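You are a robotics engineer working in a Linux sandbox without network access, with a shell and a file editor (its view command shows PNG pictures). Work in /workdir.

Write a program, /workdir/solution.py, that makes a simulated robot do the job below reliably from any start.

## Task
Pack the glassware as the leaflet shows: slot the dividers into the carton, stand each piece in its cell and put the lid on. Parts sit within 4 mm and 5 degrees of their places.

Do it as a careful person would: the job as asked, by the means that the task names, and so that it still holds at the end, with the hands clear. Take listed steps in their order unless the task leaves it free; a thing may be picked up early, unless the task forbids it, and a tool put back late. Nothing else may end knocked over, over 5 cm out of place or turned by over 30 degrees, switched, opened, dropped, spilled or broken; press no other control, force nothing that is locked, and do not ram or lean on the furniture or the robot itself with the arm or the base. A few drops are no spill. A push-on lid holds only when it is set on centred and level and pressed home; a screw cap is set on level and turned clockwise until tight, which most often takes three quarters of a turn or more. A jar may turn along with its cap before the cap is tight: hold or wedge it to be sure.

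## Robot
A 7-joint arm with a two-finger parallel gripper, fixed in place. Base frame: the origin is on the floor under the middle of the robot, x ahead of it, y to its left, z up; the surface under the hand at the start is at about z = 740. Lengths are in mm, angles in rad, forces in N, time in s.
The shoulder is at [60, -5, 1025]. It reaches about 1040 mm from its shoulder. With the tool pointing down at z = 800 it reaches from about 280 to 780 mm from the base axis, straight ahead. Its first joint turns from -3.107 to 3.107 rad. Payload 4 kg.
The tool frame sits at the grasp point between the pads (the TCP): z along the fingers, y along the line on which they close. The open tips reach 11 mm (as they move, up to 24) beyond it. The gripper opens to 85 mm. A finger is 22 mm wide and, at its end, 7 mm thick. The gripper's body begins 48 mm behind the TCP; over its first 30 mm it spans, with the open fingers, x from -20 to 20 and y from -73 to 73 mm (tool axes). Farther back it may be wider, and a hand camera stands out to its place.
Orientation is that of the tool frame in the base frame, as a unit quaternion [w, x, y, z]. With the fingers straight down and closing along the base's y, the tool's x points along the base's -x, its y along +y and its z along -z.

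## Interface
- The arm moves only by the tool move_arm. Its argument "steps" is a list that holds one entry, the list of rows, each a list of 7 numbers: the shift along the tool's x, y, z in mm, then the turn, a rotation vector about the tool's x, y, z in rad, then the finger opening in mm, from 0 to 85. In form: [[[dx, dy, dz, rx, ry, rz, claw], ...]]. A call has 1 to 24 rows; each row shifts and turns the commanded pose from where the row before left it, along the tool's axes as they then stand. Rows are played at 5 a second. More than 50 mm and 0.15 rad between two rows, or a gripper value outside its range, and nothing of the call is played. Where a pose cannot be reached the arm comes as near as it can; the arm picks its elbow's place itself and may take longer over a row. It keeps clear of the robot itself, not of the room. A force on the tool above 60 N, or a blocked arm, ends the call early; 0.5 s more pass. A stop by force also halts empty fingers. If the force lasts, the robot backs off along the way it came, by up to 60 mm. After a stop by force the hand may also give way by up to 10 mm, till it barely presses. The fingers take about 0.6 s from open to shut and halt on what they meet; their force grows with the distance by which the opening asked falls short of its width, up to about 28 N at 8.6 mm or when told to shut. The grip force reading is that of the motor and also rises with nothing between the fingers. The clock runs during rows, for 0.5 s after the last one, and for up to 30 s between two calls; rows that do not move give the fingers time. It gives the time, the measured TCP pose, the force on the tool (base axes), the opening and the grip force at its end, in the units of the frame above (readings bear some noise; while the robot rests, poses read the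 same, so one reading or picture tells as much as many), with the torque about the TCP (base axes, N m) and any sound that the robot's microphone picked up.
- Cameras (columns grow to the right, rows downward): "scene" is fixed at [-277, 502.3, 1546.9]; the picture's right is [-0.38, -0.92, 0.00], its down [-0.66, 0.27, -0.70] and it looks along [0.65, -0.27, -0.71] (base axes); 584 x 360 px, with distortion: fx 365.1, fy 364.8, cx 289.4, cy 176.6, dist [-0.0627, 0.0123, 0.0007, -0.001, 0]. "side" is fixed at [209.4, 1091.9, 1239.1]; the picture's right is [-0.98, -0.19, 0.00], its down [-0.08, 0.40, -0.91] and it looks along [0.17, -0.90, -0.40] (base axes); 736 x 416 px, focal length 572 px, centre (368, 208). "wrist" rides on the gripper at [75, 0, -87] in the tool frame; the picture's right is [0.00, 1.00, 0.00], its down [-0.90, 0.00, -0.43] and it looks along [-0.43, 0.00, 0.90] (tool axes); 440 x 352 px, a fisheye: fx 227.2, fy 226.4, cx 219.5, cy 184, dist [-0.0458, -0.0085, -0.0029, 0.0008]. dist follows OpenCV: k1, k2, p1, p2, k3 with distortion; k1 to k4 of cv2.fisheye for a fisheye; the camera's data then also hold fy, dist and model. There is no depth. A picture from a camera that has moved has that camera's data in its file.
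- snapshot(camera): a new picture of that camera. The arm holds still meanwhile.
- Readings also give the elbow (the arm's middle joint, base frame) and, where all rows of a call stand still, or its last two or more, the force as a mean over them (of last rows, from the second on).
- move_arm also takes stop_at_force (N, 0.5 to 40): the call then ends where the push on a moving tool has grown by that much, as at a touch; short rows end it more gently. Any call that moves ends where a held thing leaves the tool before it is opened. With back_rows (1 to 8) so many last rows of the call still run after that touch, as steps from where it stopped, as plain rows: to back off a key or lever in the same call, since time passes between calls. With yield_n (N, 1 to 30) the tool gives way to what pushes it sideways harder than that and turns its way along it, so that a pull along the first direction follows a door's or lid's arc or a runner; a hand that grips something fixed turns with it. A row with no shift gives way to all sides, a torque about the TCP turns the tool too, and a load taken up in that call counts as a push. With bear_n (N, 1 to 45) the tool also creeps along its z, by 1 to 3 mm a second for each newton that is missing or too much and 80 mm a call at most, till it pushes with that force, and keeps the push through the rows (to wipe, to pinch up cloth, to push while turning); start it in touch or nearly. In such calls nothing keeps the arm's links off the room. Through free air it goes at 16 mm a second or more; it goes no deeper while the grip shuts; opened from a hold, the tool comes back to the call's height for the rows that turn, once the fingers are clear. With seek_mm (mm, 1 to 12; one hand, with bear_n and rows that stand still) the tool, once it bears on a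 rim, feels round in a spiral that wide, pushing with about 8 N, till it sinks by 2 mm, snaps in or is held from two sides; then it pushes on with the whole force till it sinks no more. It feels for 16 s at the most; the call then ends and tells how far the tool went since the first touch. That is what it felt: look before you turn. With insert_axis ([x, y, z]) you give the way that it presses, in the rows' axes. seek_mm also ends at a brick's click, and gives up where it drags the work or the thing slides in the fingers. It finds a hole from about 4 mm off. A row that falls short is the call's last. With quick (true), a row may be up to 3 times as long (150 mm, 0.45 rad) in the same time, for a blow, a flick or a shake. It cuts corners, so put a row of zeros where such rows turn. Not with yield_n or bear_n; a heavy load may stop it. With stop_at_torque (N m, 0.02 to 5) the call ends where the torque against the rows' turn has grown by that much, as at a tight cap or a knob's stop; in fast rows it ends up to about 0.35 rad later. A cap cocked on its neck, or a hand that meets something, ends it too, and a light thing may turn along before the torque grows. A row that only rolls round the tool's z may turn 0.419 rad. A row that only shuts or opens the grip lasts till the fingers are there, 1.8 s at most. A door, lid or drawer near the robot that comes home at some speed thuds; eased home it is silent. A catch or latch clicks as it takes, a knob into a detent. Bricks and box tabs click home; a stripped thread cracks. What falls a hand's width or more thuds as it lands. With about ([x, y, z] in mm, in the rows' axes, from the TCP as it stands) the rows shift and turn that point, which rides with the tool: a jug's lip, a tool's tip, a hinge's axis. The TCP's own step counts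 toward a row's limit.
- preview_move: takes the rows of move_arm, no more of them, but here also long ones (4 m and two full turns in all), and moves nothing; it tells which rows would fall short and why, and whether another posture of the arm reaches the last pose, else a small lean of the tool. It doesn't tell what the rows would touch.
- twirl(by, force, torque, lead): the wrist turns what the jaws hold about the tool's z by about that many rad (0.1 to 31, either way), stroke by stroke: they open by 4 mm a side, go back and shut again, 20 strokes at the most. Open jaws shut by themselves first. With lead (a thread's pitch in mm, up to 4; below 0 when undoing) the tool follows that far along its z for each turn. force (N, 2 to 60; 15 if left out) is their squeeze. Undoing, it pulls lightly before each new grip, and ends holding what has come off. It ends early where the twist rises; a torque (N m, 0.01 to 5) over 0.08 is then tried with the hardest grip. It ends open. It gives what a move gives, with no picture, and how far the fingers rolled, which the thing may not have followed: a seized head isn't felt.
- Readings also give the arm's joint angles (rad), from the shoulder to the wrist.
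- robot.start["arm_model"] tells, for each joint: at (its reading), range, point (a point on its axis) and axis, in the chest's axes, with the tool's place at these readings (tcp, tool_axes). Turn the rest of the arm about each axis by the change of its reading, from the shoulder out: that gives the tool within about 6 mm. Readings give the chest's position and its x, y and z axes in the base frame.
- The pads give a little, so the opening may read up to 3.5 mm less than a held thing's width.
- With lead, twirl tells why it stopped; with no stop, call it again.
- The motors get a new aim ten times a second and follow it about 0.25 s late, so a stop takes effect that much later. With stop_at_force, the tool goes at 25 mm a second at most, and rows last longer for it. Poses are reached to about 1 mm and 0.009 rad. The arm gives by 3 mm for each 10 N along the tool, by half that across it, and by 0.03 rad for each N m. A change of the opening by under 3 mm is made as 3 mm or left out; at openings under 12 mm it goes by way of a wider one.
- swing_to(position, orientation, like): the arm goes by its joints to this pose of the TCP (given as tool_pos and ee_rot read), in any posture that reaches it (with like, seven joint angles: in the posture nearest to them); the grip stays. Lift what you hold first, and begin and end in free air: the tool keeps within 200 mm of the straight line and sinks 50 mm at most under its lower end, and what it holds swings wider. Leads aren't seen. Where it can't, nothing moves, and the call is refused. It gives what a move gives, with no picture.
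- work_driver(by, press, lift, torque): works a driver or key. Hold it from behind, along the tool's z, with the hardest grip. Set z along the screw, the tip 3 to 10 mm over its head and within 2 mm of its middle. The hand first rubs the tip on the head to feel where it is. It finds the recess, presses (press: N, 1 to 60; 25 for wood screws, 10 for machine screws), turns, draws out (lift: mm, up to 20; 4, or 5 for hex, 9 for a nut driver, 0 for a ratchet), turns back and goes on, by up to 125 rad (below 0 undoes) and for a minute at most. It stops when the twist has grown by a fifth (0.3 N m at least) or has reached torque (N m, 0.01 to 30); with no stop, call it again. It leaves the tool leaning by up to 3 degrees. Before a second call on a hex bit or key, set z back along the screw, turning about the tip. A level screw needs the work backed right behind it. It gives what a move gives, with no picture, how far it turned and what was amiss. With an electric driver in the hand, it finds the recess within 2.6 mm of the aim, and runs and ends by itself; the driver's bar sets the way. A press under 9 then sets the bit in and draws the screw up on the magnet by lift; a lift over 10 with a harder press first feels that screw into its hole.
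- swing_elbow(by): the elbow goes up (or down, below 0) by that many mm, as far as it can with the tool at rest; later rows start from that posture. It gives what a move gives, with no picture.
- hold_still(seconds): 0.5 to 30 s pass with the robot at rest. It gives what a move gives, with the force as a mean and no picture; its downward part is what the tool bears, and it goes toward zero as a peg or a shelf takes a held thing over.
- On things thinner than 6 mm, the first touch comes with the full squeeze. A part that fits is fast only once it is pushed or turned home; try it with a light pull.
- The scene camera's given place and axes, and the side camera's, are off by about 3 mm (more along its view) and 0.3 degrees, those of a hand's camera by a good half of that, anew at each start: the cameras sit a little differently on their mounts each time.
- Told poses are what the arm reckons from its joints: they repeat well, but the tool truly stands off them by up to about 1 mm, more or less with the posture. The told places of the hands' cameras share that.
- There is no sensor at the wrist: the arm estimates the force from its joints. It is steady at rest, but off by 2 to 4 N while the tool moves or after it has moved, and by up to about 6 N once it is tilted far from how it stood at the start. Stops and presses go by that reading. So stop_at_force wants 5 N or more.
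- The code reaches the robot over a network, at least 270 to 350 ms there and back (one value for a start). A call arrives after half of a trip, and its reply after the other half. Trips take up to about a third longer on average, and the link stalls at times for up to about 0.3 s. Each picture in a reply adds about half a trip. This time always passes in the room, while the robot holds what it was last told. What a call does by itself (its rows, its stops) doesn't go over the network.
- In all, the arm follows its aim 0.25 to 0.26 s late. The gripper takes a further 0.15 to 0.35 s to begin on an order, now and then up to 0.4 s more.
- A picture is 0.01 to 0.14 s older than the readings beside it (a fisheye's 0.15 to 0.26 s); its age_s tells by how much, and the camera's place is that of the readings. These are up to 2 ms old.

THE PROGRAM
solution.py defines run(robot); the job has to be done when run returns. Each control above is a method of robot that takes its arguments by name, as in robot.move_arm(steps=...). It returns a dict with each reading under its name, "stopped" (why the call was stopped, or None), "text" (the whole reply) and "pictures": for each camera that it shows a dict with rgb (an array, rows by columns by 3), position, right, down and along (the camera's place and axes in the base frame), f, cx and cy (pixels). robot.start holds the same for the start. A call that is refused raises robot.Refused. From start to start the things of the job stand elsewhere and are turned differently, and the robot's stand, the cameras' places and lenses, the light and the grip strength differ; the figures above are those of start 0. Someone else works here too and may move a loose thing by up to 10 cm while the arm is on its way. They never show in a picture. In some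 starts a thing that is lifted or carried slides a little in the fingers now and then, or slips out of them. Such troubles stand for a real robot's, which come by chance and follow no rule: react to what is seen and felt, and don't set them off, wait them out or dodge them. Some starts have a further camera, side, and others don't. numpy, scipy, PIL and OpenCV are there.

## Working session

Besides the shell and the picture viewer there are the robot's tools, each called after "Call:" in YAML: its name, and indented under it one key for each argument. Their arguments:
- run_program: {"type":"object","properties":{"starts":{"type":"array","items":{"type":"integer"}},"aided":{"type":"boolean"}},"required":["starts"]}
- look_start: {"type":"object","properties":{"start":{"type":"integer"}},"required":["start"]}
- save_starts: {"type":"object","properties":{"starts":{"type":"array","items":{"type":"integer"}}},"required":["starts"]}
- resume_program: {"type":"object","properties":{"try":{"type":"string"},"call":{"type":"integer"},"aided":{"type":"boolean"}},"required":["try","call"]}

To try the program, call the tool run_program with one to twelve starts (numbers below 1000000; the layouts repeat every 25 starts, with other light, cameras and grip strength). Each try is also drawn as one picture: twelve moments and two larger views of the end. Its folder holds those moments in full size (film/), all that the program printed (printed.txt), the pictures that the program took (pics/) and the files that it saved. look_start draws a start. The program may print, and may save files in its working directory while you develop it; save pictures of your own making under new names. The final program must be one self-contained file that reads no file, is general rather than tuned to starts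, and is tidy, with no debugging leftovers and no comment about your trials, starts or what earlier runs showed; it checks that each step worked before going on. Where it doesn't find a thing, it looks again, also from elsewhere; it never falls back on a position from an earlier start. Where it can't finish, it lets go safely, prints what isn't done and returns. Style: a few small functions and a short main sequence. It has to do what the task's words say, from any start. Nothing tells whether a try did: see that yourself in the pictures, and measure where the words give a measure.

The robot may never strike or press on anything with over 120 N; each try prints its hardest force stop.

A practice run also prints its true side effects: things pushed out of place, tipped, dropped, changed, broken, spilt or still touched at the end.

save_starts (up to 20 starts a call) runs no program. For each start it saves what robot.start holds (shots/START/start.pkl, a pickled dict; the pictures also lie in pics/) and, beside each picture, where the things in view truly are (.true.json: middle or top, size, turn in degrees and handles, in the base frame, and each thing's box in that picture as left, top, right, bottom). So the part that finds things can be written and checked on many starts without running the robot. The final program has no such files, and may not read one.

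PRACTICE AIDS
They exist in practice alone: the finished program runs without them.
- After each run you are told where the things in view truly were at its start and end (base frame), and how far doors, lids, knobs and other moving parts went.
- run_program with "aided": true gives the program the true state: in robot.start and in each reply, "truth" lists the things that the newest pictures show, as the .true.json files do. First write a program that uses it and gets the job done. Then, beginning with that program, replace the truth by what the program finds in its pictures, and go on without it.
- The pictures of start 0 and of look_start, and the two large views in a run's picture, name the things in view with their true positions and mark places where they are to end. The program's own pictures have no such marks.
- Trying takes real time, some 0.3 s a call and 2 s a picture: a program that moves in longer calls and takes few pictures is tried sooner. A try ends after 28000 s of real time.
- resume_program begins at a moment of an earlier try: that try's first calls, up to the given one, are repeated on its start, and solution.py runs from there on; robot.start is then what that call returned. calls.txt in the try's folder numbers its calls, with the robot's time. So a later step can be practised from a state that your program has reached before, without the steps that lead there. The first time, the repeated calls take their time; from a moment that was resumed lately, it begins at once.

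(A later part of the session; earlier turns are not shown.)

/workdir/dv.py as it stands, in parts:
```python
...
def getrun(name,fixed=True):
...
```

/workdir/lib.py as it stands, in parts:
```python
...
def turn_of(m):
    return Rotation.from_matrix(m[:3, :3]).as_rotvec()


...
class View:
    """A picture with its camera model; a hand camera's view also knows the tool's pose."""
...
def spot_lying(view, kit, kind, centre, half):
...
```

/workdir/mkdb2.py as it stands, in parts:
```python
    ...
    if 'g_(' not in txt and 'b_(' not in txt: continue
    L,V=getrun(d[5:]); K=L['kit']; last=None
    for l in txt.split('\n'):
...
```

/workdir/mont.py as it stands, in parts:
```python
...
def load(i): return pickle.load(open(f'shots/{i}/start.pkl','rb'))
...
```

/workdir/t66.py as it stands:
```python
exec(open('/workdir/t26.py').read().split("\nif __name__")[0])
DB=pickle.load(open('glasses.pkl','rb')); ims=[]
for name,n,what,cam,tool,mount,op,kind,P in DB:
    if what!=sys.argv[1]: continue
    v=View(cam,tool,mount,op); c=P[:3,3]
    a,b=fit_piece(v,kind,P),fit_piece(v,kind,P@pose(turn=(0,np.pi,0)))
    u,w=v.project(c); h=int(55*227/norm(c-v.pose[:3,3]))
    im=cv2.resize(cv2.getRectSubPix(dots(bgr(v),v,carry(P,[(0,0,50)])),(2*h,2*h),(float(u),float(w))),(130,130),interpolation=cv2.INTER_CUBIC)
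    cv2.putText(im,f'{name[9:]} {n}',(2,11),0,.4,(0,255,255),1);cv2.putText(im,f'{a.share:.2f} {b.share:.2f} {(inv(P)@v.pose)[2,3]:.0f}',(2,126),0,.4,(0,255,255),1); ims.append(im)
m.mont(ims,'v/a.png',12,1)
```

View /workdir/v/b.png

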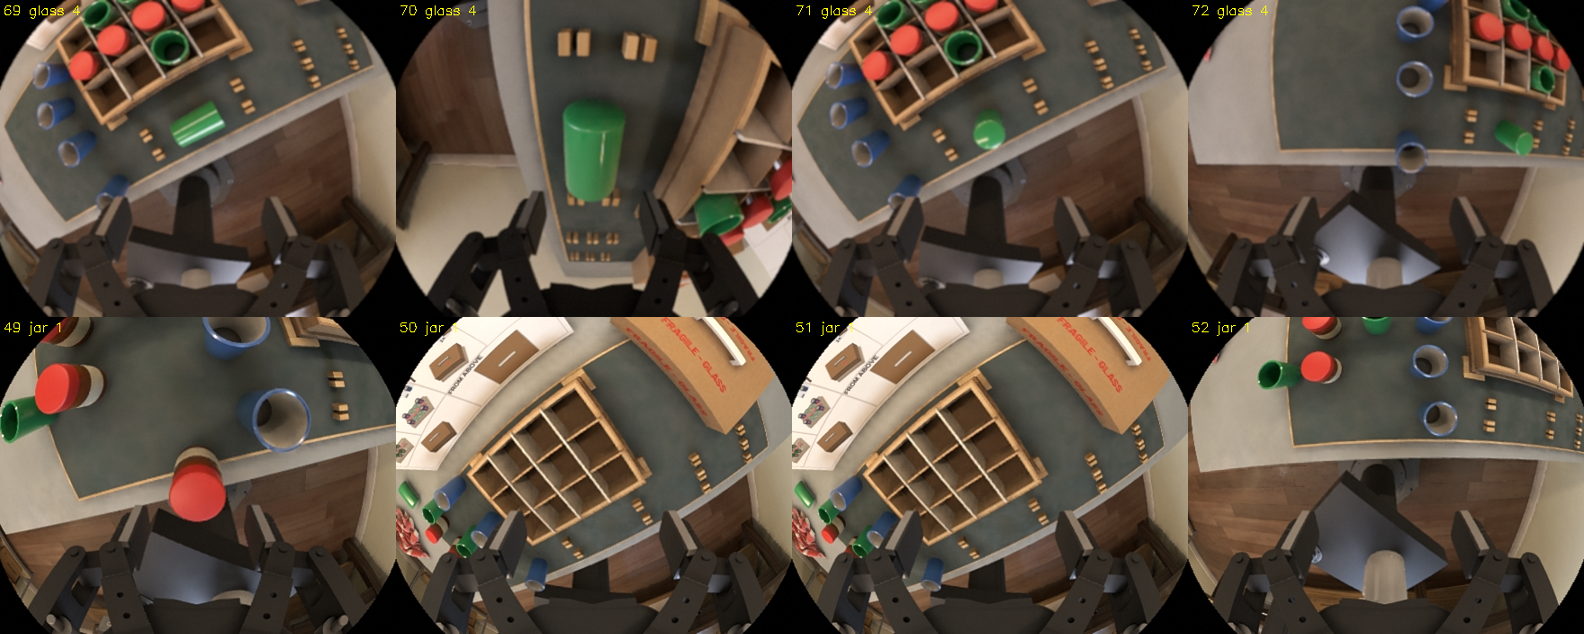

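View /workdir/v/a.png

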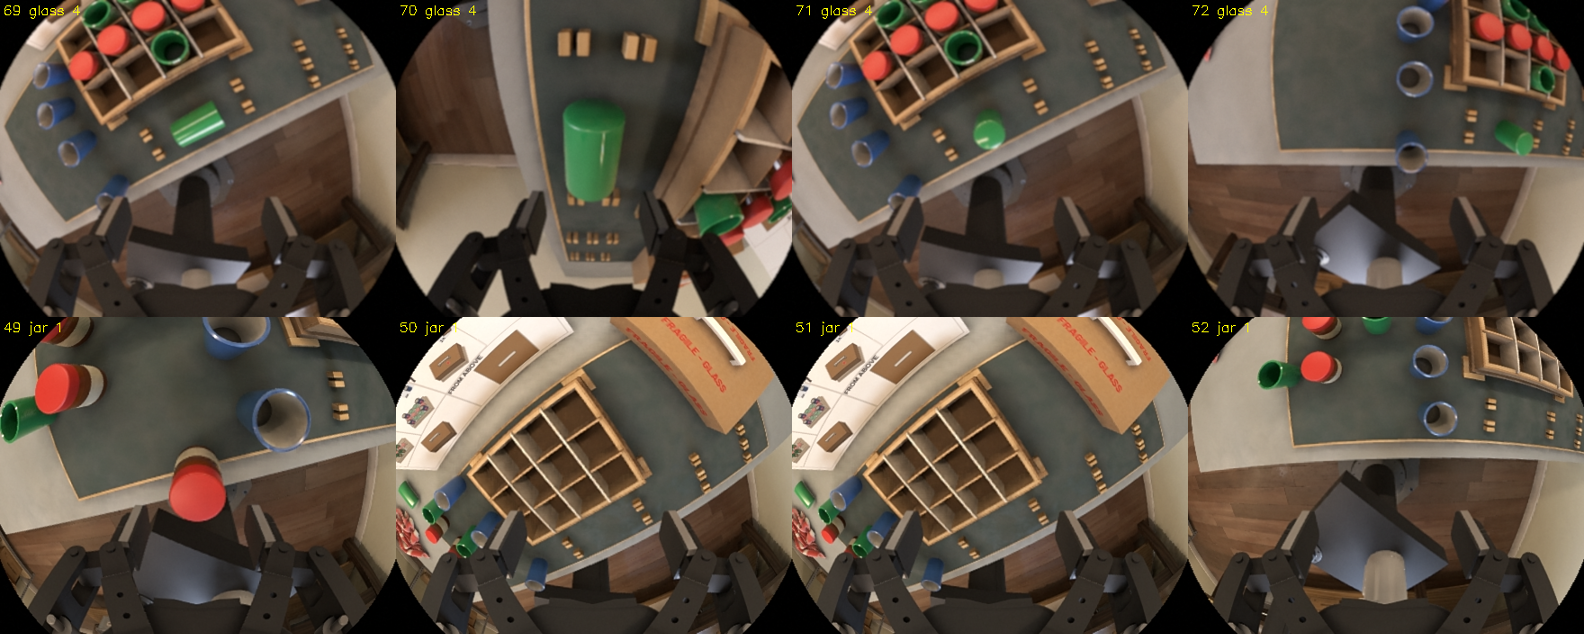

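```bash
cd /workdir && sed -i "s/K=L\['kit'\]; last=None/K=L['kit'] if 'kit' in L else scene(L['start']%25)[1]; last=None/" mkdb2.py && time python3 mkdb2.py && python3 t66.py near && cp v/a.png v/b.png && python3 t66.py field
```

```text
157
real	3m25.861s
user	2m57.590s
sys	0m7.075s
Traceback (most recent call last):
  File "/workdir/t66.py", line 8, in <module>
    im=cv2.resize(cv2.getRectSubPix(dots(bgr(v),v,carry(P,[(0,0,50)])),(2*h,2*h),(float(u),float(w))),(130,130),interpolation=cv2.INTER_CUBIC)
                                         ~~~^^^
  File "<string>", line 21, in bgr
AttributeError: 'View' object has no attribute 'n'
```

```bash
cd /workdir && sed -i "s/dots(bgr(v),v/dots(cam['rgb'][...,::-1].copy(),v/" t66.py && python3 t66.py near && cp v/a.png v/b.png && python3 t66.py field
```

```text
(no output)
```

View /workdir/v/b.png

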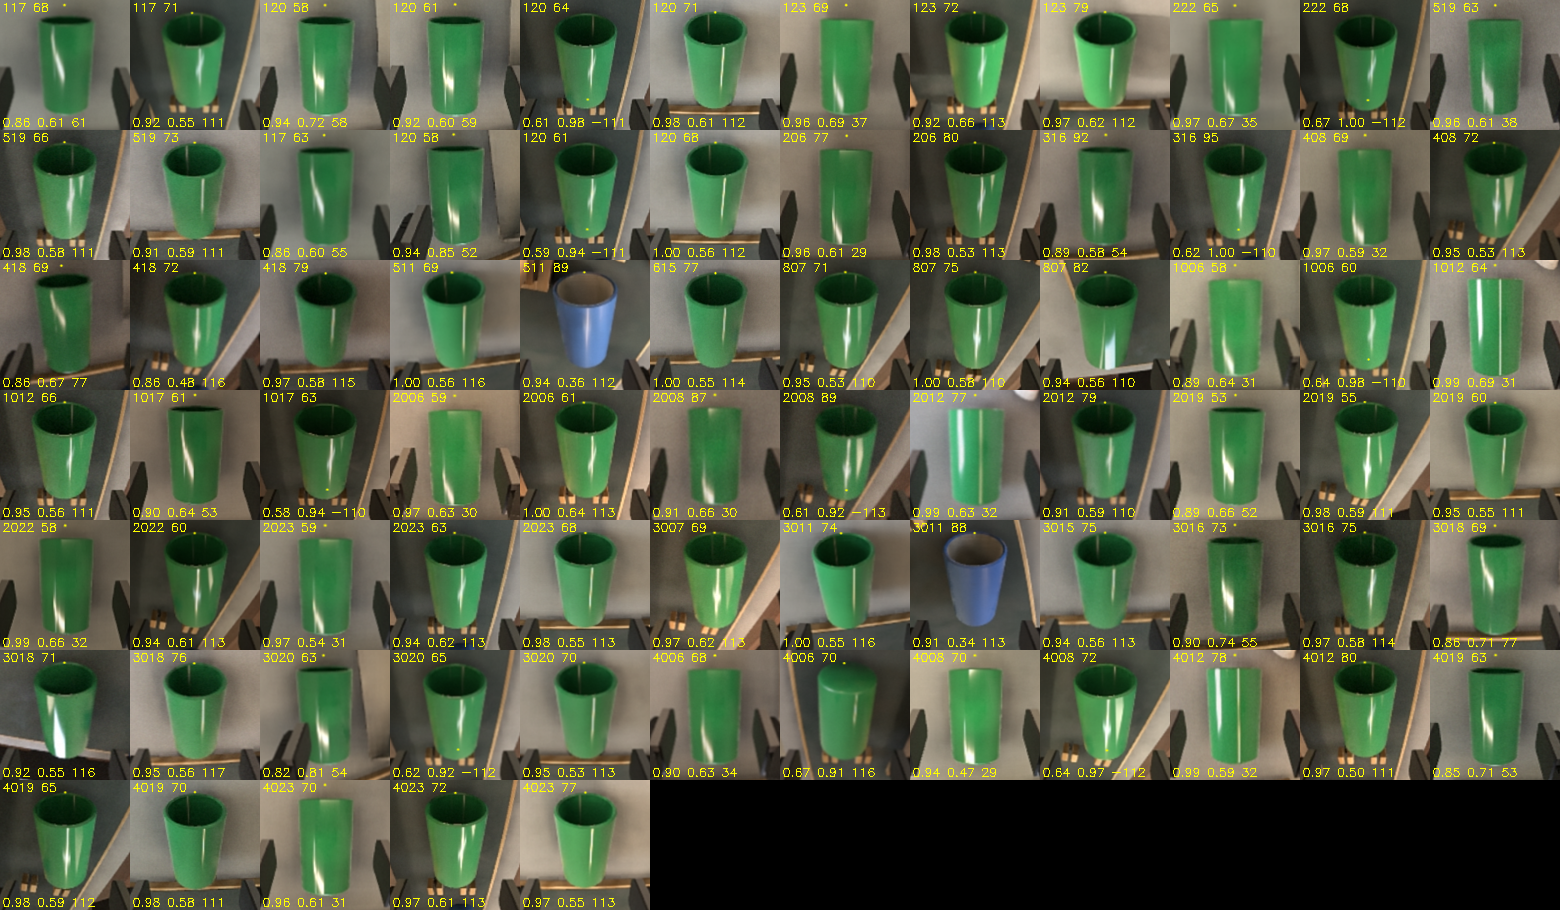

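View /workdir/v/a.png

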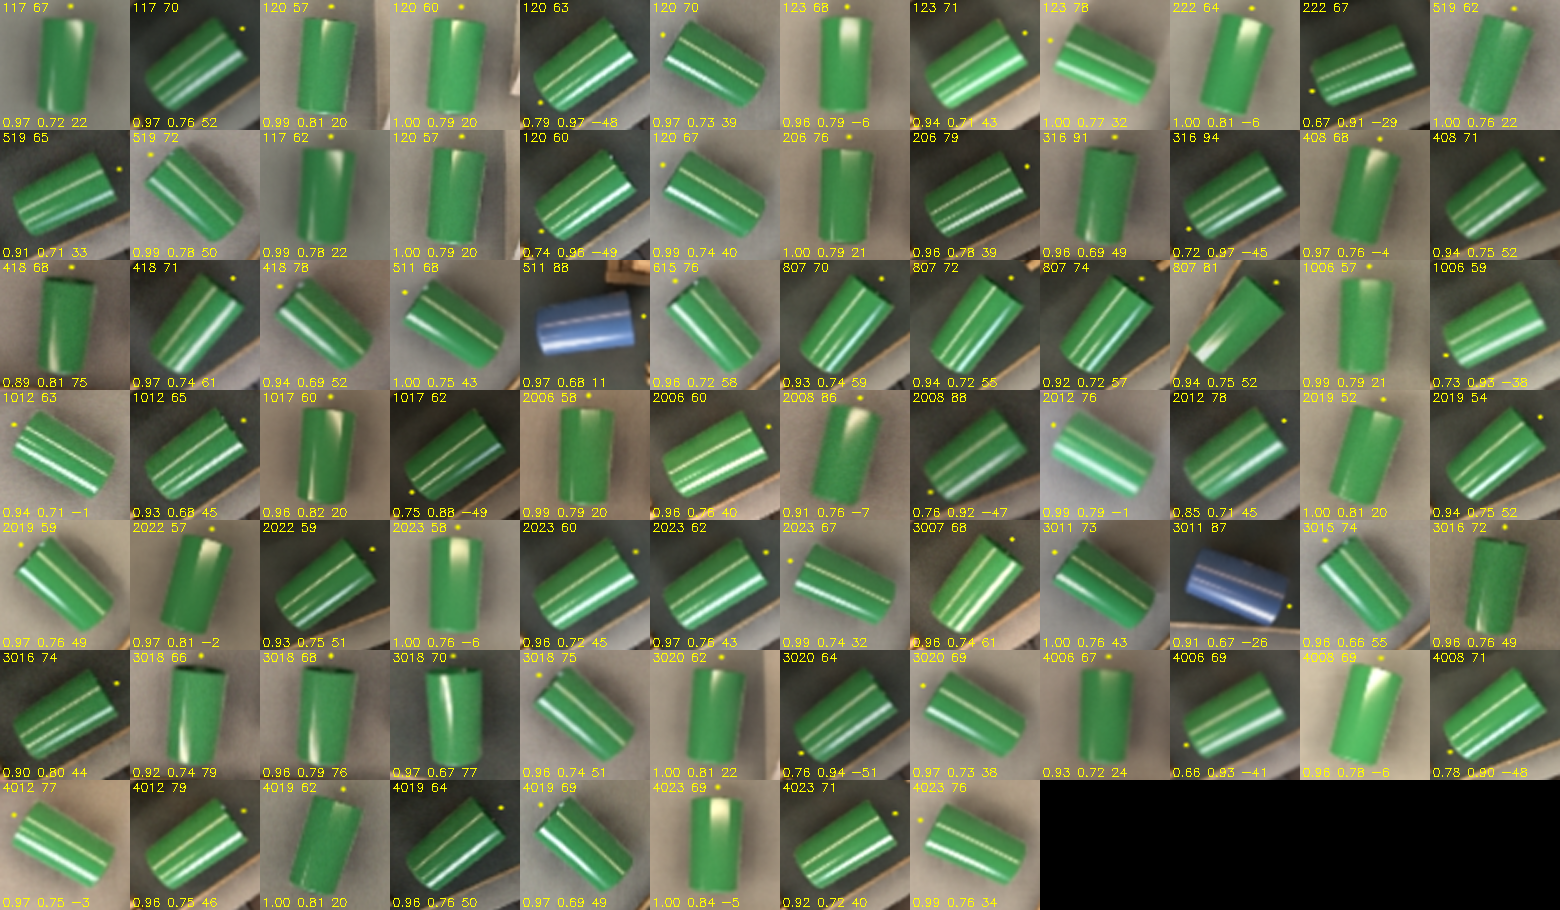

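```bash
cd /workdir && cat > t67.py <<'E'
exec(open('/workdir/t26.py').read().split("\nif __name__")[0])
DB=pickle.load(open('glasses.pkl','rb'))
fp=fit_piece
def fit_piece(v,k,g):
    p=fp(v,k,g); d=inv(g)@p.pose; print('   ',round(p.share,2),d[:3,3].round(1),turn_of(d).round(2),(inv(P)@p.pose)[:3,2:].T.round(1)); return p
for name,n,what,cam,tool,mount,op,kind,P in DB:
    if what=='field' and (name[9:],n) in(('4006',69),('4008',71),('3020',64),('4012',79)):
        v=View(cam,tool,mount,op); K=getrun(name)[0]['kit']; print(name,n); list(spot_lying(v,K,kind,P[:2,3],200))
E
python3 t67.py
```

```text
020_start3020 64
    0.19 [ -0.    2.1 -12.9] [-0.02  0.   -0.  ] [[  -0.     0.2    1. ]
 [  -4.  -137.8  -43. ]]
    0.2 [  0.1   3.1 -10.6] [ 0.1 -0.   0. ] [[   0.    -0.3   -1. ]
 [  -4.1 -132.   -20.2]]
    0.75 [ 0.  -1.4 -4.2] [-0.05  0.   -0.  ] [[ 0. -0.  1.]
 [ 0. -0. -0.]]
    0.94 [ 0.9 -1.1  3.2] [-0.  0.  0.] [[-0.   0.1 -1. ]
 [-0.9  0.2  1.1]]
    0.57 [-0.  -7.3  6.1] [ 0.35 -0.   -0.  ] [[  -0.    -0.9    0.4]
 [  -0.  -280.   -26.9]]
    0.59 [ 0.  -8.6 -7.1] [-0.32 -0.    0.  ] [[   0.     0.9   -0.4]
 [  -0.  -281.6  -27.2]]
021_start4006 69
    0.66 [-0.2  2.5 -3.7] [0.21 0.   0.  ] [[-0.  0.  1.]
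 [ 0. -0. -0.]]
    0.68 [0.9 2.4 3.1] [-0.23  0.   -0.  ] [[-0.   0.  -1. ]
 [-0.6  0.   0.6]]
    0.22 [-0.1  2.2  8.4] [-0.02 -0.    0.  ] [[  -0.     0.2    1. ]
 [  -3.8 -127.9  -18.6]]
    0.24 [ 0.1  2.9 -9.5] [ 0.08 -0.   -0.  ] [[   0.    -0.3   -1. ]
 [  -3.8 -127.   -17.7]]
021_start4008 71
    0.78 [-0.1 -0.9 -1.8] [-0.02  0.   -0.  ] [[-0.  -0.   1. ]
 [ 0.1  0.1 -0.1]]
    0.9 [ 0.5 -1.2  1.2] [-0.01  0.   -0.  ] [[-0.   0.  -1. ]
 [-0.3 -0.2  0.5]]
    0.16 [-0.   1.5 -9.4] [-0.03  0.   -0.  ] [[  -0.    -0.3    1. ]
 [  -3.7 -112.8  -77.1]]
    0.14 [  0.    0.7 -14. ] [-0.05 -0.    0.  ] [[   0.     0.3   -0.9]
 [  -3.8 -120.2  -54.9]]
    0.18 [ -0.    0.7 -12. ] [-0.05  0.    0.  ] [[  -0.    -0.2    1. ]
 [  -3.7 -113.7  -77.1]]
    0.12 [  0.    3.9 -13.7] [-0.04 -0.   -0.  ] [[   0.     0.3   -0.9]
 [  -3.8 -117.9  -51.5]]
    0.17 [-0.  -0.5  8.2] [ 0.06 -0.   -0.  ] [[  -0.    -0.3    0.9]
 [  -3.8 -121.3  -55.4]]
    0.17 [ 0.   0.2 -8.6] [-0.09 -0.    0.  ] [[   0.     0.4   -0.9]
 [  -3.8 -120.8  -54.8]]
021_start4012 79
    0.96 [-0.5 -0.   2. ] [ 0.01 -0.   -0.  ] [[ 0. -0.  1.]
 [-0. -0.  0.]]
    0.76 [ 0.   0.2 -3. ] [ 0.05 -0.   -0.  ] [[-0.  -0.1 -1. ]
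 [ 0.5  0.2  1. ]]
    0.17 [-0.1 -3.5 -7.7] [-0.1 -0.   0. ] [[  0.    0.1   1. ]
 [ -3.5 130.6  11.1]]
    0.16 [ 0.1 -2.1  6.5] [-0.05 -0.    0.  ] [[ -0.    0.   -1. ]
 [ -3.5 132.   12.3]]
    0.17 [-0.1 -3.4 -9.6] [-0.1 -0.   0. ] [[  0.    0.1   1. ]
 [ -3.5 130.7  11.2]]
    0.09 [ 0.  -2.9 -1.8] [-0.01  0.   -0.  ] [[ -0.    0.   -1. ]
 [ -3.5 131.3  22.6]]
    0.14 [ -0.   -3.7 -11.6] [-0.09 -0.    0.  ] [[  0.    0.1   1. ]
 [ -3.5 130.4  11.2]]
    0.07 [ 0.  -2.  -0.2] [-0.03  0.   -0.  ] [[ -0.    0.   -1. ]
 [ -3.5 132.2  23. ]]
    0.09 [-0.1 -2.1 -2.6] [ 0.07 -0.   -0.  ] [[  0.   -0.1   1. ]
 [ -3.5 132.2  22.2]]
    0.25 [  0.  -2. -11.] [ 0.03 -0.    0.  ] [[ -0.   -0.   -1. ]
 [ -3.5 132.4  35.8]]
```

```bash
cd /workdir && ls && wc -l src/*.py && cat src/f_see_pieces.py
```

```text
__pycache__
arm.py
build.sh
dev_log.py
dm0.pkl
dv.py
ed.py
final.sh
fitlib.py
fp.pkl
geo.py
glasses.pkl
jars.pkl
k.py
lib.py
m.py
mkdb.py
mkdb2.py
mont.py
nt.sh
o1.txt
o2.txt
pics
runs
salv.py
shots
solution.py
src
start0
t1.py
t10.py
t11.py
t12.py
t13.py
t14.py
t15.py
t16.py
t17.py
t18.py
t19.py
t2.py
t20.py
t21.py
t22.py
t23.py
t24.py
t25.py
t26.py
t27.py
t28.py
t29.py
t3.py
t30.py
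t31.py
t32.py
t33.py
t34.py
t35.py
t36.py
t37.py
t38.py
t39.py
t4.py
t40.py
t41.py
t42.py
t43.py
t44.py
t45.py
t46.py
t47.py
t48.py
t49.py
t5.py
t50.py
t51.py
t52.py
t53.py
t54.py
t55.py
t56.py
t57.py
t58.py
t59.py
t6.py
t60.py
t61.py
t62.py
t63.py
t64.py
t65.py
t66.py
t67.py
t7.py
t8.py
t9.py
tr.py
v
x.py
x_all.py
x_none.py
x_pieces.py
x_strips.py
x_survey.py
  242 src/a_base.py
   57 src/b_fit.py
  177 src/c_arm.py
   58 src/d_kit.py
  107 src/e_dividers.py
  134 src/f_see_pieces.py
  235 src/g_pieces.py
  124 src/h_lid.py
   69 src/i_main.py
 1203 total


# ---------------------------------------------------------------- seeing the pieces

STANDING_PLAY, LYING_PLAY = (5, 5, 0.3, 0.003, 0.003, 0.003), (0.5, 5, 5, 0.2, 0.003, 0.003)
CIRCLE = np.array([(np.cos(angle), np.sin(angle), 0) for angle in np.radians(np.arange(0, 360, 10))])


@dataclass
class Piece:
    """A piece as seen: its pose has the origin in its middle and z toward its top.

    share is how much of its outline agreed; trust also counts that the view was steep and that it stands.
    """
    kind: str
    pose: np.ndarray
    share: float = 0.0
    trust: float = 0.0

    @property
    def at(self):
        return self.pose[:3, 3]

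    @property
    def standing(self):
        return self.pose[2, 2] > 0.7

    def overlaps(self, other):
        return apart(self.at, other.at) < 38 and abs(self.at[2] - other.at[2]) < 30


def cone_outline(camera, ends, radii):
    """The silhouette of a tapered cylinder between two heights."""
    reach = radii[0] + (radii[1] - radii[0]) * (camera[2] - ends[0]) / (ends[1] - ends[0])
    parts = []
    for end, radius, face_seen in zip(ends, radii, (camera[2] < ends[0], camera[2] > ends[1])):
        rim = CIRCLE[(CIRCLE @ camera > reach) != face_seen]
        points = rim * radius + (0, 0, end)
        inward = unit((0, 0, np.mean(ends)) - points)
        parts.append(np.column_stack([points, np.cross((0, 0, 1), rim), inward, np.full(len(rim), RISE)]))
    if norm(camera[:2]) > reach + 8:
        for side in (1, -1):
            angle = np.arctan2(camera[1], camera[0]) + side * np.arccos(np.clip(reach / norm(camera[:2]), -1, 1))
            way = np.array([np.cos(angle), np.sin(angle), 0])
            count = int(1 + (ends[1] - ends[0]) / 4 * norm(unit(camera)[:2]))
            parts.append(edge(way * radii[0] + (0, 0, ends[0]), way * radii[1] + (0, 0, ends[1]), count, RISE, -way))
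    return np.vstack(parts)


def piece_outline(camera, kind, standing):
    """The edges of a piece's tinted parts: its body but for a jar's label or, if it stands, its cap or rim."""
    if not standing:
        body = cone_outline(camera, (-37.3, 37.6), RADII[kind])
        return body[abs(body[:, 2] + 12) > 14] if kind == "jar" else body
    if kind == "jar":
        return cone_outline(camera, (22.5, 37.5), RADII[kind])
    rim = RIM_RADII[kind] * CIRCLE + (0, 0, 37.7)
    return np.column_stack([rim, np.cross((0, 0, 1), CIRCLE), CIRCLE, np.full(len(rim), BRIGHT_LINE)])


def fit_piece(view, kind, guess):
    """Refines a piece's pose as far as it can move on level ground."""
    standing = Piece(kind, guess).standing
    x, share = fit_edges([view], lambda camera: piece_outline(camera, kind, standing),
                         lambda x, view: guess @ pose(x[:3], x[3:]), STANDING_PLAY if standing else LYING_PLAY,
                         image=lambda view: view.tint["brown" if kind == "jar" and not standing else kind])
    trust = share + 0.4 * standing + 2 * unit((view.pose - guess)[:3, 3])[2]
    return Piece(kind, guess @ pose(x[:3], x[3:]), share, trust)


def ground_height(kit, point):
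    place = carry(inv(kit), point)[:2]
    if np.all(abs(place) < INNER):
        return FLOOR_Z
    return TRAY_Z if np.all((place > TRAY[0]) & (place < TRAY[1])) else TABLE_Z


def tinted(view, kind):
    return np.clip(view.tint[kind] / (view.rgb.max(2) + 20) / 0.3, 0, 1)


def spot_standing(view, kit, kind, centre, half):
    radius = np.hypot(*np.meshgrid(*[np.arange(-30, 31, 2.0)] * 2))
    ring = balanced(abs(radius - 20.5) < 1.8, abs(radius - (15 if kind == "beaker" else 27)) < 2)
    grid = plan_grid(flat(*centre), half, 2, TRAY_Z + PIECE_HEIGHT)
    for point, _ in figure_peaks(view, tinted(view, kind), grid, [ring], 0.15):
        guess = flat(*point[:2], ground_height(kit, point) + PIECE_HEIGHT / 2)
        piece = fit_piece(view, kind, guess)
        if piece.share > 0.7:
            yield piece


def has_label(view, jar):
    """Whether a lying jar shows its pale label between two dark bands."""
    toward = unit((inv(jar.pose) @ view.pose)[:3, 3] * (1, 1, 0))
    across = np.cross(toward, (0, 0, 1))
    bands = [[22 * unit(toward + k * across) + (0, 0, z) for k in np.linspace(-1, 1, 9)] for z in (-32, -18, -6, 10)]
    foot, *label, neck = np.median(view.sample(view.rgb[..., 1], carry(jar.pose, bands))[0], axis=1)
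    return min(label) > 1.6 * max(foot, neck)


def spot_lying(view, kit, kind, centre, half):
    yaws, bars = np.radians(np.arange(0, 360 if kind == "jar" else 180, 15)), []
    for yaw in yaws:
        along, beyond = bar_measures(38, 22, yaw)
        weight = (along > 22) + 0.3 * (along > 2) + 0.3 * (along < -27) if kind == "jar" else 1
        bars.append(balanced((beyond < -2) * weight, abs(beyond - 7) < 4))
    grid = plan_grid(flat(*centre), half, 2, TABLE_Z + 25)
    for point, k in figure_peaks(view, tinted(view, kind), grid, bars, 0.42):
        guess = flat(*point[:2], ground_height(kit, point) + 22, yaws[k])
        for way in (np.pi / 2, -np.pi / 2):
            piece = fit_piece(view, kind, guess @ pose(turn=(0, way, 0)))
            if piece.share > 0.65 and (kind != "jar" or has_label(view, piece)):
                yield piece


def spot_pieces(view, kit, centre, half):
    """All that looks like a piece within half of the centre; one thing may give several guesses."""
    return [piece for kind, spot in itertools.product(RADII, (spot_standing, spot_lying))
            for piece in spot(view, kit, kind, centre[:2], half)]


def spot_leaflet(view, kit):
    """The pose of the left foot of the leaflet, a pale board that leans back behind the carton, or None."""
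    steps = range(10, 200, 10)
    rims = [carry(pose(turn=(-LEAFLET_LEAN, 0, 0)), [(d, 0, k) for k in steps] + [(k, 0, d) for k in steps])
            for d in (6, -6)]
    feet = plan_grid(kit @ flat(-190, 170), 100, 4, TABLE_Z + 2).reshape(-1, 1, 3)
    pale, yaws, scores = np.log(view.rgb[..., 2] + 10), yaw_of(kit) + np.arange(-0.36, 0.37, 0.04), []
    for yaw in yaws:
        (inside, seen), (outside, _) = (view.sample(pale, feet + carry(flat(0, 0, yaw=yaw), rim)) for rim in rims)
        scores.append((np.clip((inside - outside) / 0.2, -1, 1) * seen).mean(1))
    turn, foot = np.unravel_index(np.argmax(scores), np.shape(scores))
    return flat(*feet[foot, 0], yaws[turn]) if np.max(scores) > 0.85 else None
```

```bash
cd /workdir && cat src/g_pieces.py
```

```text
# ---------------------------------------------------------------- the bench

def hand_points(opening):
    """Points all over the fingers, the gripper, the camera and the wrist, in the tool's frame."""
    half, tip = opening / 2, tip_reach(opening)
    side = np.vstack([box_points((-11, half, tip - 24), (11, half + 7.5, tip), 6),
                      box_points((-14, half, -48), (14, half + 28, tip - 27), 12),
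                      box_points((-20, 0, -78), (20, half + 34, -48), 15)])
    return np.vstack([side, side * (1, -1, 1), box_points((-42, -42, -280), (42, 42, -85), 25),
                      box_points((40, -30, -115), (95, 30, -70), 15)])


class Bench:
    """What is known of the bench: where the kit and the leaflet are, the loose pieces and the packed ones."""

    def __init__(self, arm):
        self.arm, self.kit, self.leaflet, self.loose, self.packed = arm, None, None, [], []

    def place_carton(self, views, dividers):
        """Follows the carton, which has some play between its corner stops."""
        kit, share = fit_carton(views, self.kit, dividers)
        note('  carton', self.arm, share, inv(self.kit) @ kit)
        if share < 0.4:
            raise Trouble("the carton is not where it was")
        self.kit = kit

    def cell(self, x, y):
        """The pose of a piece that stands in this cell."""
        return self.kit @ flat(x, y, FLOOR_Z + PIECE_HEIGHT / 2)

    def look_over(self, point):
        """Looks for pieces round the point; what lies right there is judged anew, elsewhere the better sight counts."""
        self.loose = [p for p in self.loose if apart(p.at, point) > 70]
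        view = self.arm.look_at((*point[:2], TRAY_Z + PIECE_HEIGHT), 170)
        for piece in sorted(spot_pieces(view, self.kit, point, 200), key=lambda p: -p.trust):
            if not any(piece.overlaps(p) for p in self.packed + [p for p in self.loose if p.trust >= piece.trust]):
                self.loose = [p for p in self.loose if not piece.overlaps(p)] + [piece]
        if (leaflet := spot_leaflet(view, self.kit)) is not None:
            self.leaflet = leaflet
        note('field', self.arm, ' '.join('%s%s(%d,%d)%.2f' % (p.kind[0], '' if p.standing else '_', *carry(inv(self.kit), p.at)[:2], p.share) for p in self.loose), '' if leaflet is None else inv(self.kit) @ leaflet)

    def find(self, kind):
        """A loose piece of this kind, just seen from straight above: a standing one near the carton if there is one."""
        lookouts, point = [carry(self.kit, (x, y, 0)) for x, y in LOOKOUTS], None
        for _ in range(len(lookouts) + 12):
            piece = min((p for p in self.loose if p.kind == kind), default=None,
                        key=lambda p: apart(p.at, self.kit[:3, 3]) + 500 * (not p.standing))
            if piece is None and not lookouts:
                break
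            if piece is not None and point is not None and apart(piece.at, point) < 25:
                return piece
            point = lookouts.pop(0) if piece is None else piece.at
            with suppress(Trouble):
                self.look_over(point)
        raise Trouble(f"no further {kind} is to be seen")

    def room(self, tool, but, opening=NARROW):
        """The least distance of the open hand at this pose from the table and all on it but one piece."""
        points = carry(tool, hand_points(opening))
        local = carry(inv(self.kit), points)
        gaps = [local[:, 2] - TABLE_Z] + [np.maximum(low - local, local - high).max(1) for low, high in BLOCKS]
        if self.leaflet is not None:
            x, y, z = carry(inv(self.leaflet), points).T
            before = z * np.sin(LEAFLET_LEAN) - y * np.cos(LEAFLET_LEAN)
            gaps.append(np.max([-x, x - LEAFLET_WIDTH, before, y - LEAFLET_DEPTH, z - LEAFLET_HEIGHT], axis=0) / 2)
        for piece in self.loose + self.packed:
            if piece is not but:
                x, y, z = carry(inv(piece.pose), points).T
                radius = np.interp(z, (-PIECE_HEIGHT / 2, PIECE_HEIGHT / 2), RADII[piece.kind])
                gaps.append(np.maximum(np.hypot(x, y) - radius, abs(z) - PIECE_HEIGHT / 2) - 2 * piece.standing)
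        return np.min(gaps)


# ---------------------------------------------------------------- handling the pieces

def side_grasp(lying, slant=0.4, roll=0.0, shift=6.0, depth=12.0, turn=0.0):
    """A grasp from above on a piece that lies in this pose. The plain one lets the hand stand the piece up."""
    up = np.arctan2(lying[2, 1], lying[2, 0])
    return pinch(flat(0, 0, shift, up + roll) @ pose(turn=(0, -np.pi / 2 - slant, 0)) @ flat(0, 0, yaw=turn), depth, 44)


def grasps(piece):
    """Poses of the tool in the piece's frame that hold it, each with a cost.

    A standing piece is held by its top, so that the tips stay over the dividers. A lying piece
    that is hemmed in can also be taken by one end, with the very tips, or with the hand rolled aside.
    """
    if piece.standing:
        for yaw, lean in itertools.product(np.radians(np.arange(0, 360, 15)), (0, 0.1, 0.2, 0.3, 0.45, 0.6)):
            yield pinch(downward((0, 0, PIECE_HEIGHT / 2 - 8.5), yaw, lean), 9 - 11 * np.sin(lean), 44), 10 * lean
        return
    for slant, roll, by_end, depth, turn in itertools.product(
            (0.7, *np.linspace(0.4, -1, 8)), np.linspace(-0.4, 0.4, 9), (0, 1), (12, 5), (0, np.pi)):
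        shift = np.copysign(23, slant - 0.1) if by_end else 6 * (slant > 0.1)
        yield (side_grasp(piece.pose, slant, roll, shift, depth, turn),
               15 * (slant < 0.3 or turn > 0) + 4 * abs(slant) + 8 * abs(roll) + 3 * by_end - 0.7 * depth)


def first_reached(arm, places, held):
    """Of these poses of a held thing, the first one that the arm reaches, also from above."""
    return next((place for place in places if arm.reaches(place @ inv(held), aloft(place @ inv(held)))), None)


def cell_pose(arm, cell, held):
    """The piece's pose in its cell with the fingers toward two corners, or None if the grip does not suit."""
    heading = yaw_of(pose(turn=(np.pi, 0, 0)) @ held)
    places = [cell @ flat(0, 0, yaw=heading + k * np.pi / 4) for k in (1, 3, 5, 7) if held[2, 2] < -0.94]
    return first_reached(arm, sorted(places, key=lambda place: abs(arm.twist(place @ inv(held)))), held)


def rest_pose(bench, piece, held):
    """A pose on a free spot of the tray from which the piece can be taken better: upright if the grip allows."""
    def upright(spot):
        place = spot @ flat(0, 0, PIECE_HEIGHT / 2)
        return place, place @ inv(held), 18

    def lying(spot):
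        place = spot @ pose((0, 0, 21.5), (0, np.pi / 2, 0)) @ flat(0, 0, yaw=np.arctan2(-held[2, 1], held[2, 0]))
        return place, place @ side_grasp(place), 4

    arm, others = bench.arm, [p for p in bench.loose if p is not piece or p.standing]
    spots = [bench.kit @ flat(x, y, TRAY_Z) for x, y in RESTS]
    for way, spot in itertools.product([upright, lying] if held[2, 2] < -0.25 else [lying], spots):
        if all(apart(spot[:3, 3], p.at) > 90 for p in others):
            turns = [way(spot @ flat(0, 0, yaw=yaw)) for yaw in np.radians(np.arange(0, 360, 15))]
            fits = [(arm.strain(tool) + arm.strain(aloft(tool)), place) for place, tool, margin in turns
                    if bench.room(tool, piece, WIDE) > margin and bench.room(place @ inv(held), piece, WIDE) > 1]
            easy = [place for strain, place in sorted(fits, key=lambda fit: fit[0]) if strain < 1.72]
            if (place := first_reached(arm, easy, held)) is not None:
                return place
    return None


def plan_move(bench, piece, cell=None):
    """The roomiest grasp of the piece and the pose to bring it to: its cell if it can be done, else a resting place."""
    arm, choices = bench.arm, []
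    for grasp, cost in grasps(piece):
        room = min(bench.room(piece.pose @ grasp, piece), 12 if piece.standing else 4)
        if room > -1:
            choices.append((cost + 1.5 * abs(arm.twist(piece.pose @ grasp)) - 2 * room - 3 * min(room, 2), grasp))
    goals = [lambda held: cell_pose(arm, cell, held)] if cell is not None and piece.standing else []
    for goal in goals + [lambda held: rest_pose(bench, piece, held)]:
        slants_tried = set()
        for _, grasp in sorted(choices, key=lambda choice: choice[0]):
            slant = tuple(grasp[2, :3].round(2))
            if slant not in slants_tried and first_reached(arm, [piece.pose], inv(grasp)) is not None:
                slants_tried.add(slant)
                if (place := goal(inv(grasp))) is not None:
                    return grasp, place
    return None


def lift_piece(bench, piece):
    """Lifts the held piece; from near the table's edge it first comes inward as far as there is room."""
    arm, inward = bench.arm, None
    for step in np.arange(5, -150 - carry(inv(bench.kit), piece.at)[1], 5):
        shift = pose(bench.kit[:3, 1] * step + (0, 0, 16))
        spaces = [apart(carry(shift, piece.at), p.at) - 20 * (2 - p.standing - piece.standing)
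                  for p in bench.loose if p is not piece]
        if min(spaces, default=np.inf) < 54 or bench.room(shift @ arm.aim, piece) < 6:
            break
        inward = shift @ arm.aim
    if inward is not None:
        note('  inward', arm, inv(bench.kit) @ arm.aim, inv(bench.kit) @ inward)
        arm.go(raised(arm.aim, 16), inward, step=10)
    arm.rise()


def move_piece(bench, piece, grasp, place):
    """Checks from close by that the piece is still there, then takes it and sets it down at the place."""
    arm, kind = bench.arm, piece.kind
    arm.claw = WIDE if bench.room(piece.pose @ grasp, piece, WIDE) > 2 else NARROW
    arm.travel(raised(piece.pose @ grasp, 40 if piece.standing else 55))
    near = fit_piece(arm.look(), kind, piece.pose)
    note('near', arm, near.share, inv(piece.pose) @ near.pose, 'room', bench.room(piece.pose @ grasp, piece), 'in', grasp)
    if near.share < 0.45 or norm(near.at - piece.at) > 5:
        raise Trouble(f"the {kind} is not where it was seen")
    arm.go(raised(near.pose @ grasp, 25 if piece.standing else 40), step=10)
    arm.take(near.pose @ grasp, 44, kind)
    tool = place @ inv(near.pose) @ arm.tool
    lift_piece(bench, piece)
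    if piece.standing:
        arm.go(aloft(tool), step=30)
    else:
        arm.travel(aloft(tool))
    arm.check_hold(kind)
    short = arm.lower(raised(tool, -1))
    note('down', arm, short, arm.state['joint angles'])
    arm.check_hold(kind)
    if short > 20:
        raise Trouble(f"the {kind} does not go down")
    arm.let_go()
    bench.loose = [p for p in bench.loose if p is not piece] + [Piece(kind, place)]
    arm.go(raised(arm.aim, 60), step=15)


def stands_in(piece, cell):
    return piece.standing and piece.share > 0.45 and apart(piece.at, cell[:3, 3]) < 3


def choose_move(bench, wanted, cell):
    """The move of the wanted piece or, where it has no room, of a neighbour that is in the way."""
    if (plan := plan_move(bench, wanted, cell)) is not None:
        return wanted, *plan
    for piece in sorted((p for p in bench.loose if p is not wanted), key=lambda p: apart(p.at, wanted.at))[:4]:
        if apart(piece.at, wanted.at) < 200 and (plan := plan_move(bench, piece)) is not None:
            return piece, *plan
    raise Trouble(f"the {wanted.kind} cannot be reached")


def pack_piece(bench, kind, x, y):
    """Brings a piece into its cell, if need be by way of resting places and after moving neighbours away."""
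    cell = bench.cell(x, y)
    for _ in range(8):
        piece = bench.find(kind)
        if not stands_in(piece, cell):
            piece, grasp, place = choose_move(bench, piece, cell)
            try:
                move_piece(bench, piece, grasp, place)
            except Trouble:
                mishap = bench.arm.tool[:3, 3]
                bench.arm.put_back()
                bench.look_over(mishap)
                raise
            if apart(place[:3, 3], cell[:3, 3]) > 10:
                continue
            piece = fit_piece(bench.arm.look(), kind, cell)
            note('  filled', bench.arm, piece.share, inv(cell) @ piece.pose)
        if stands_in(piece, cell):
            bench.loose = [p for p in bench.loose if not p.overlaps(piece)]
            bench.packed.append(piece)
            return
    raise Trouble(f"the {kind} does not come to stand in its cell")
```

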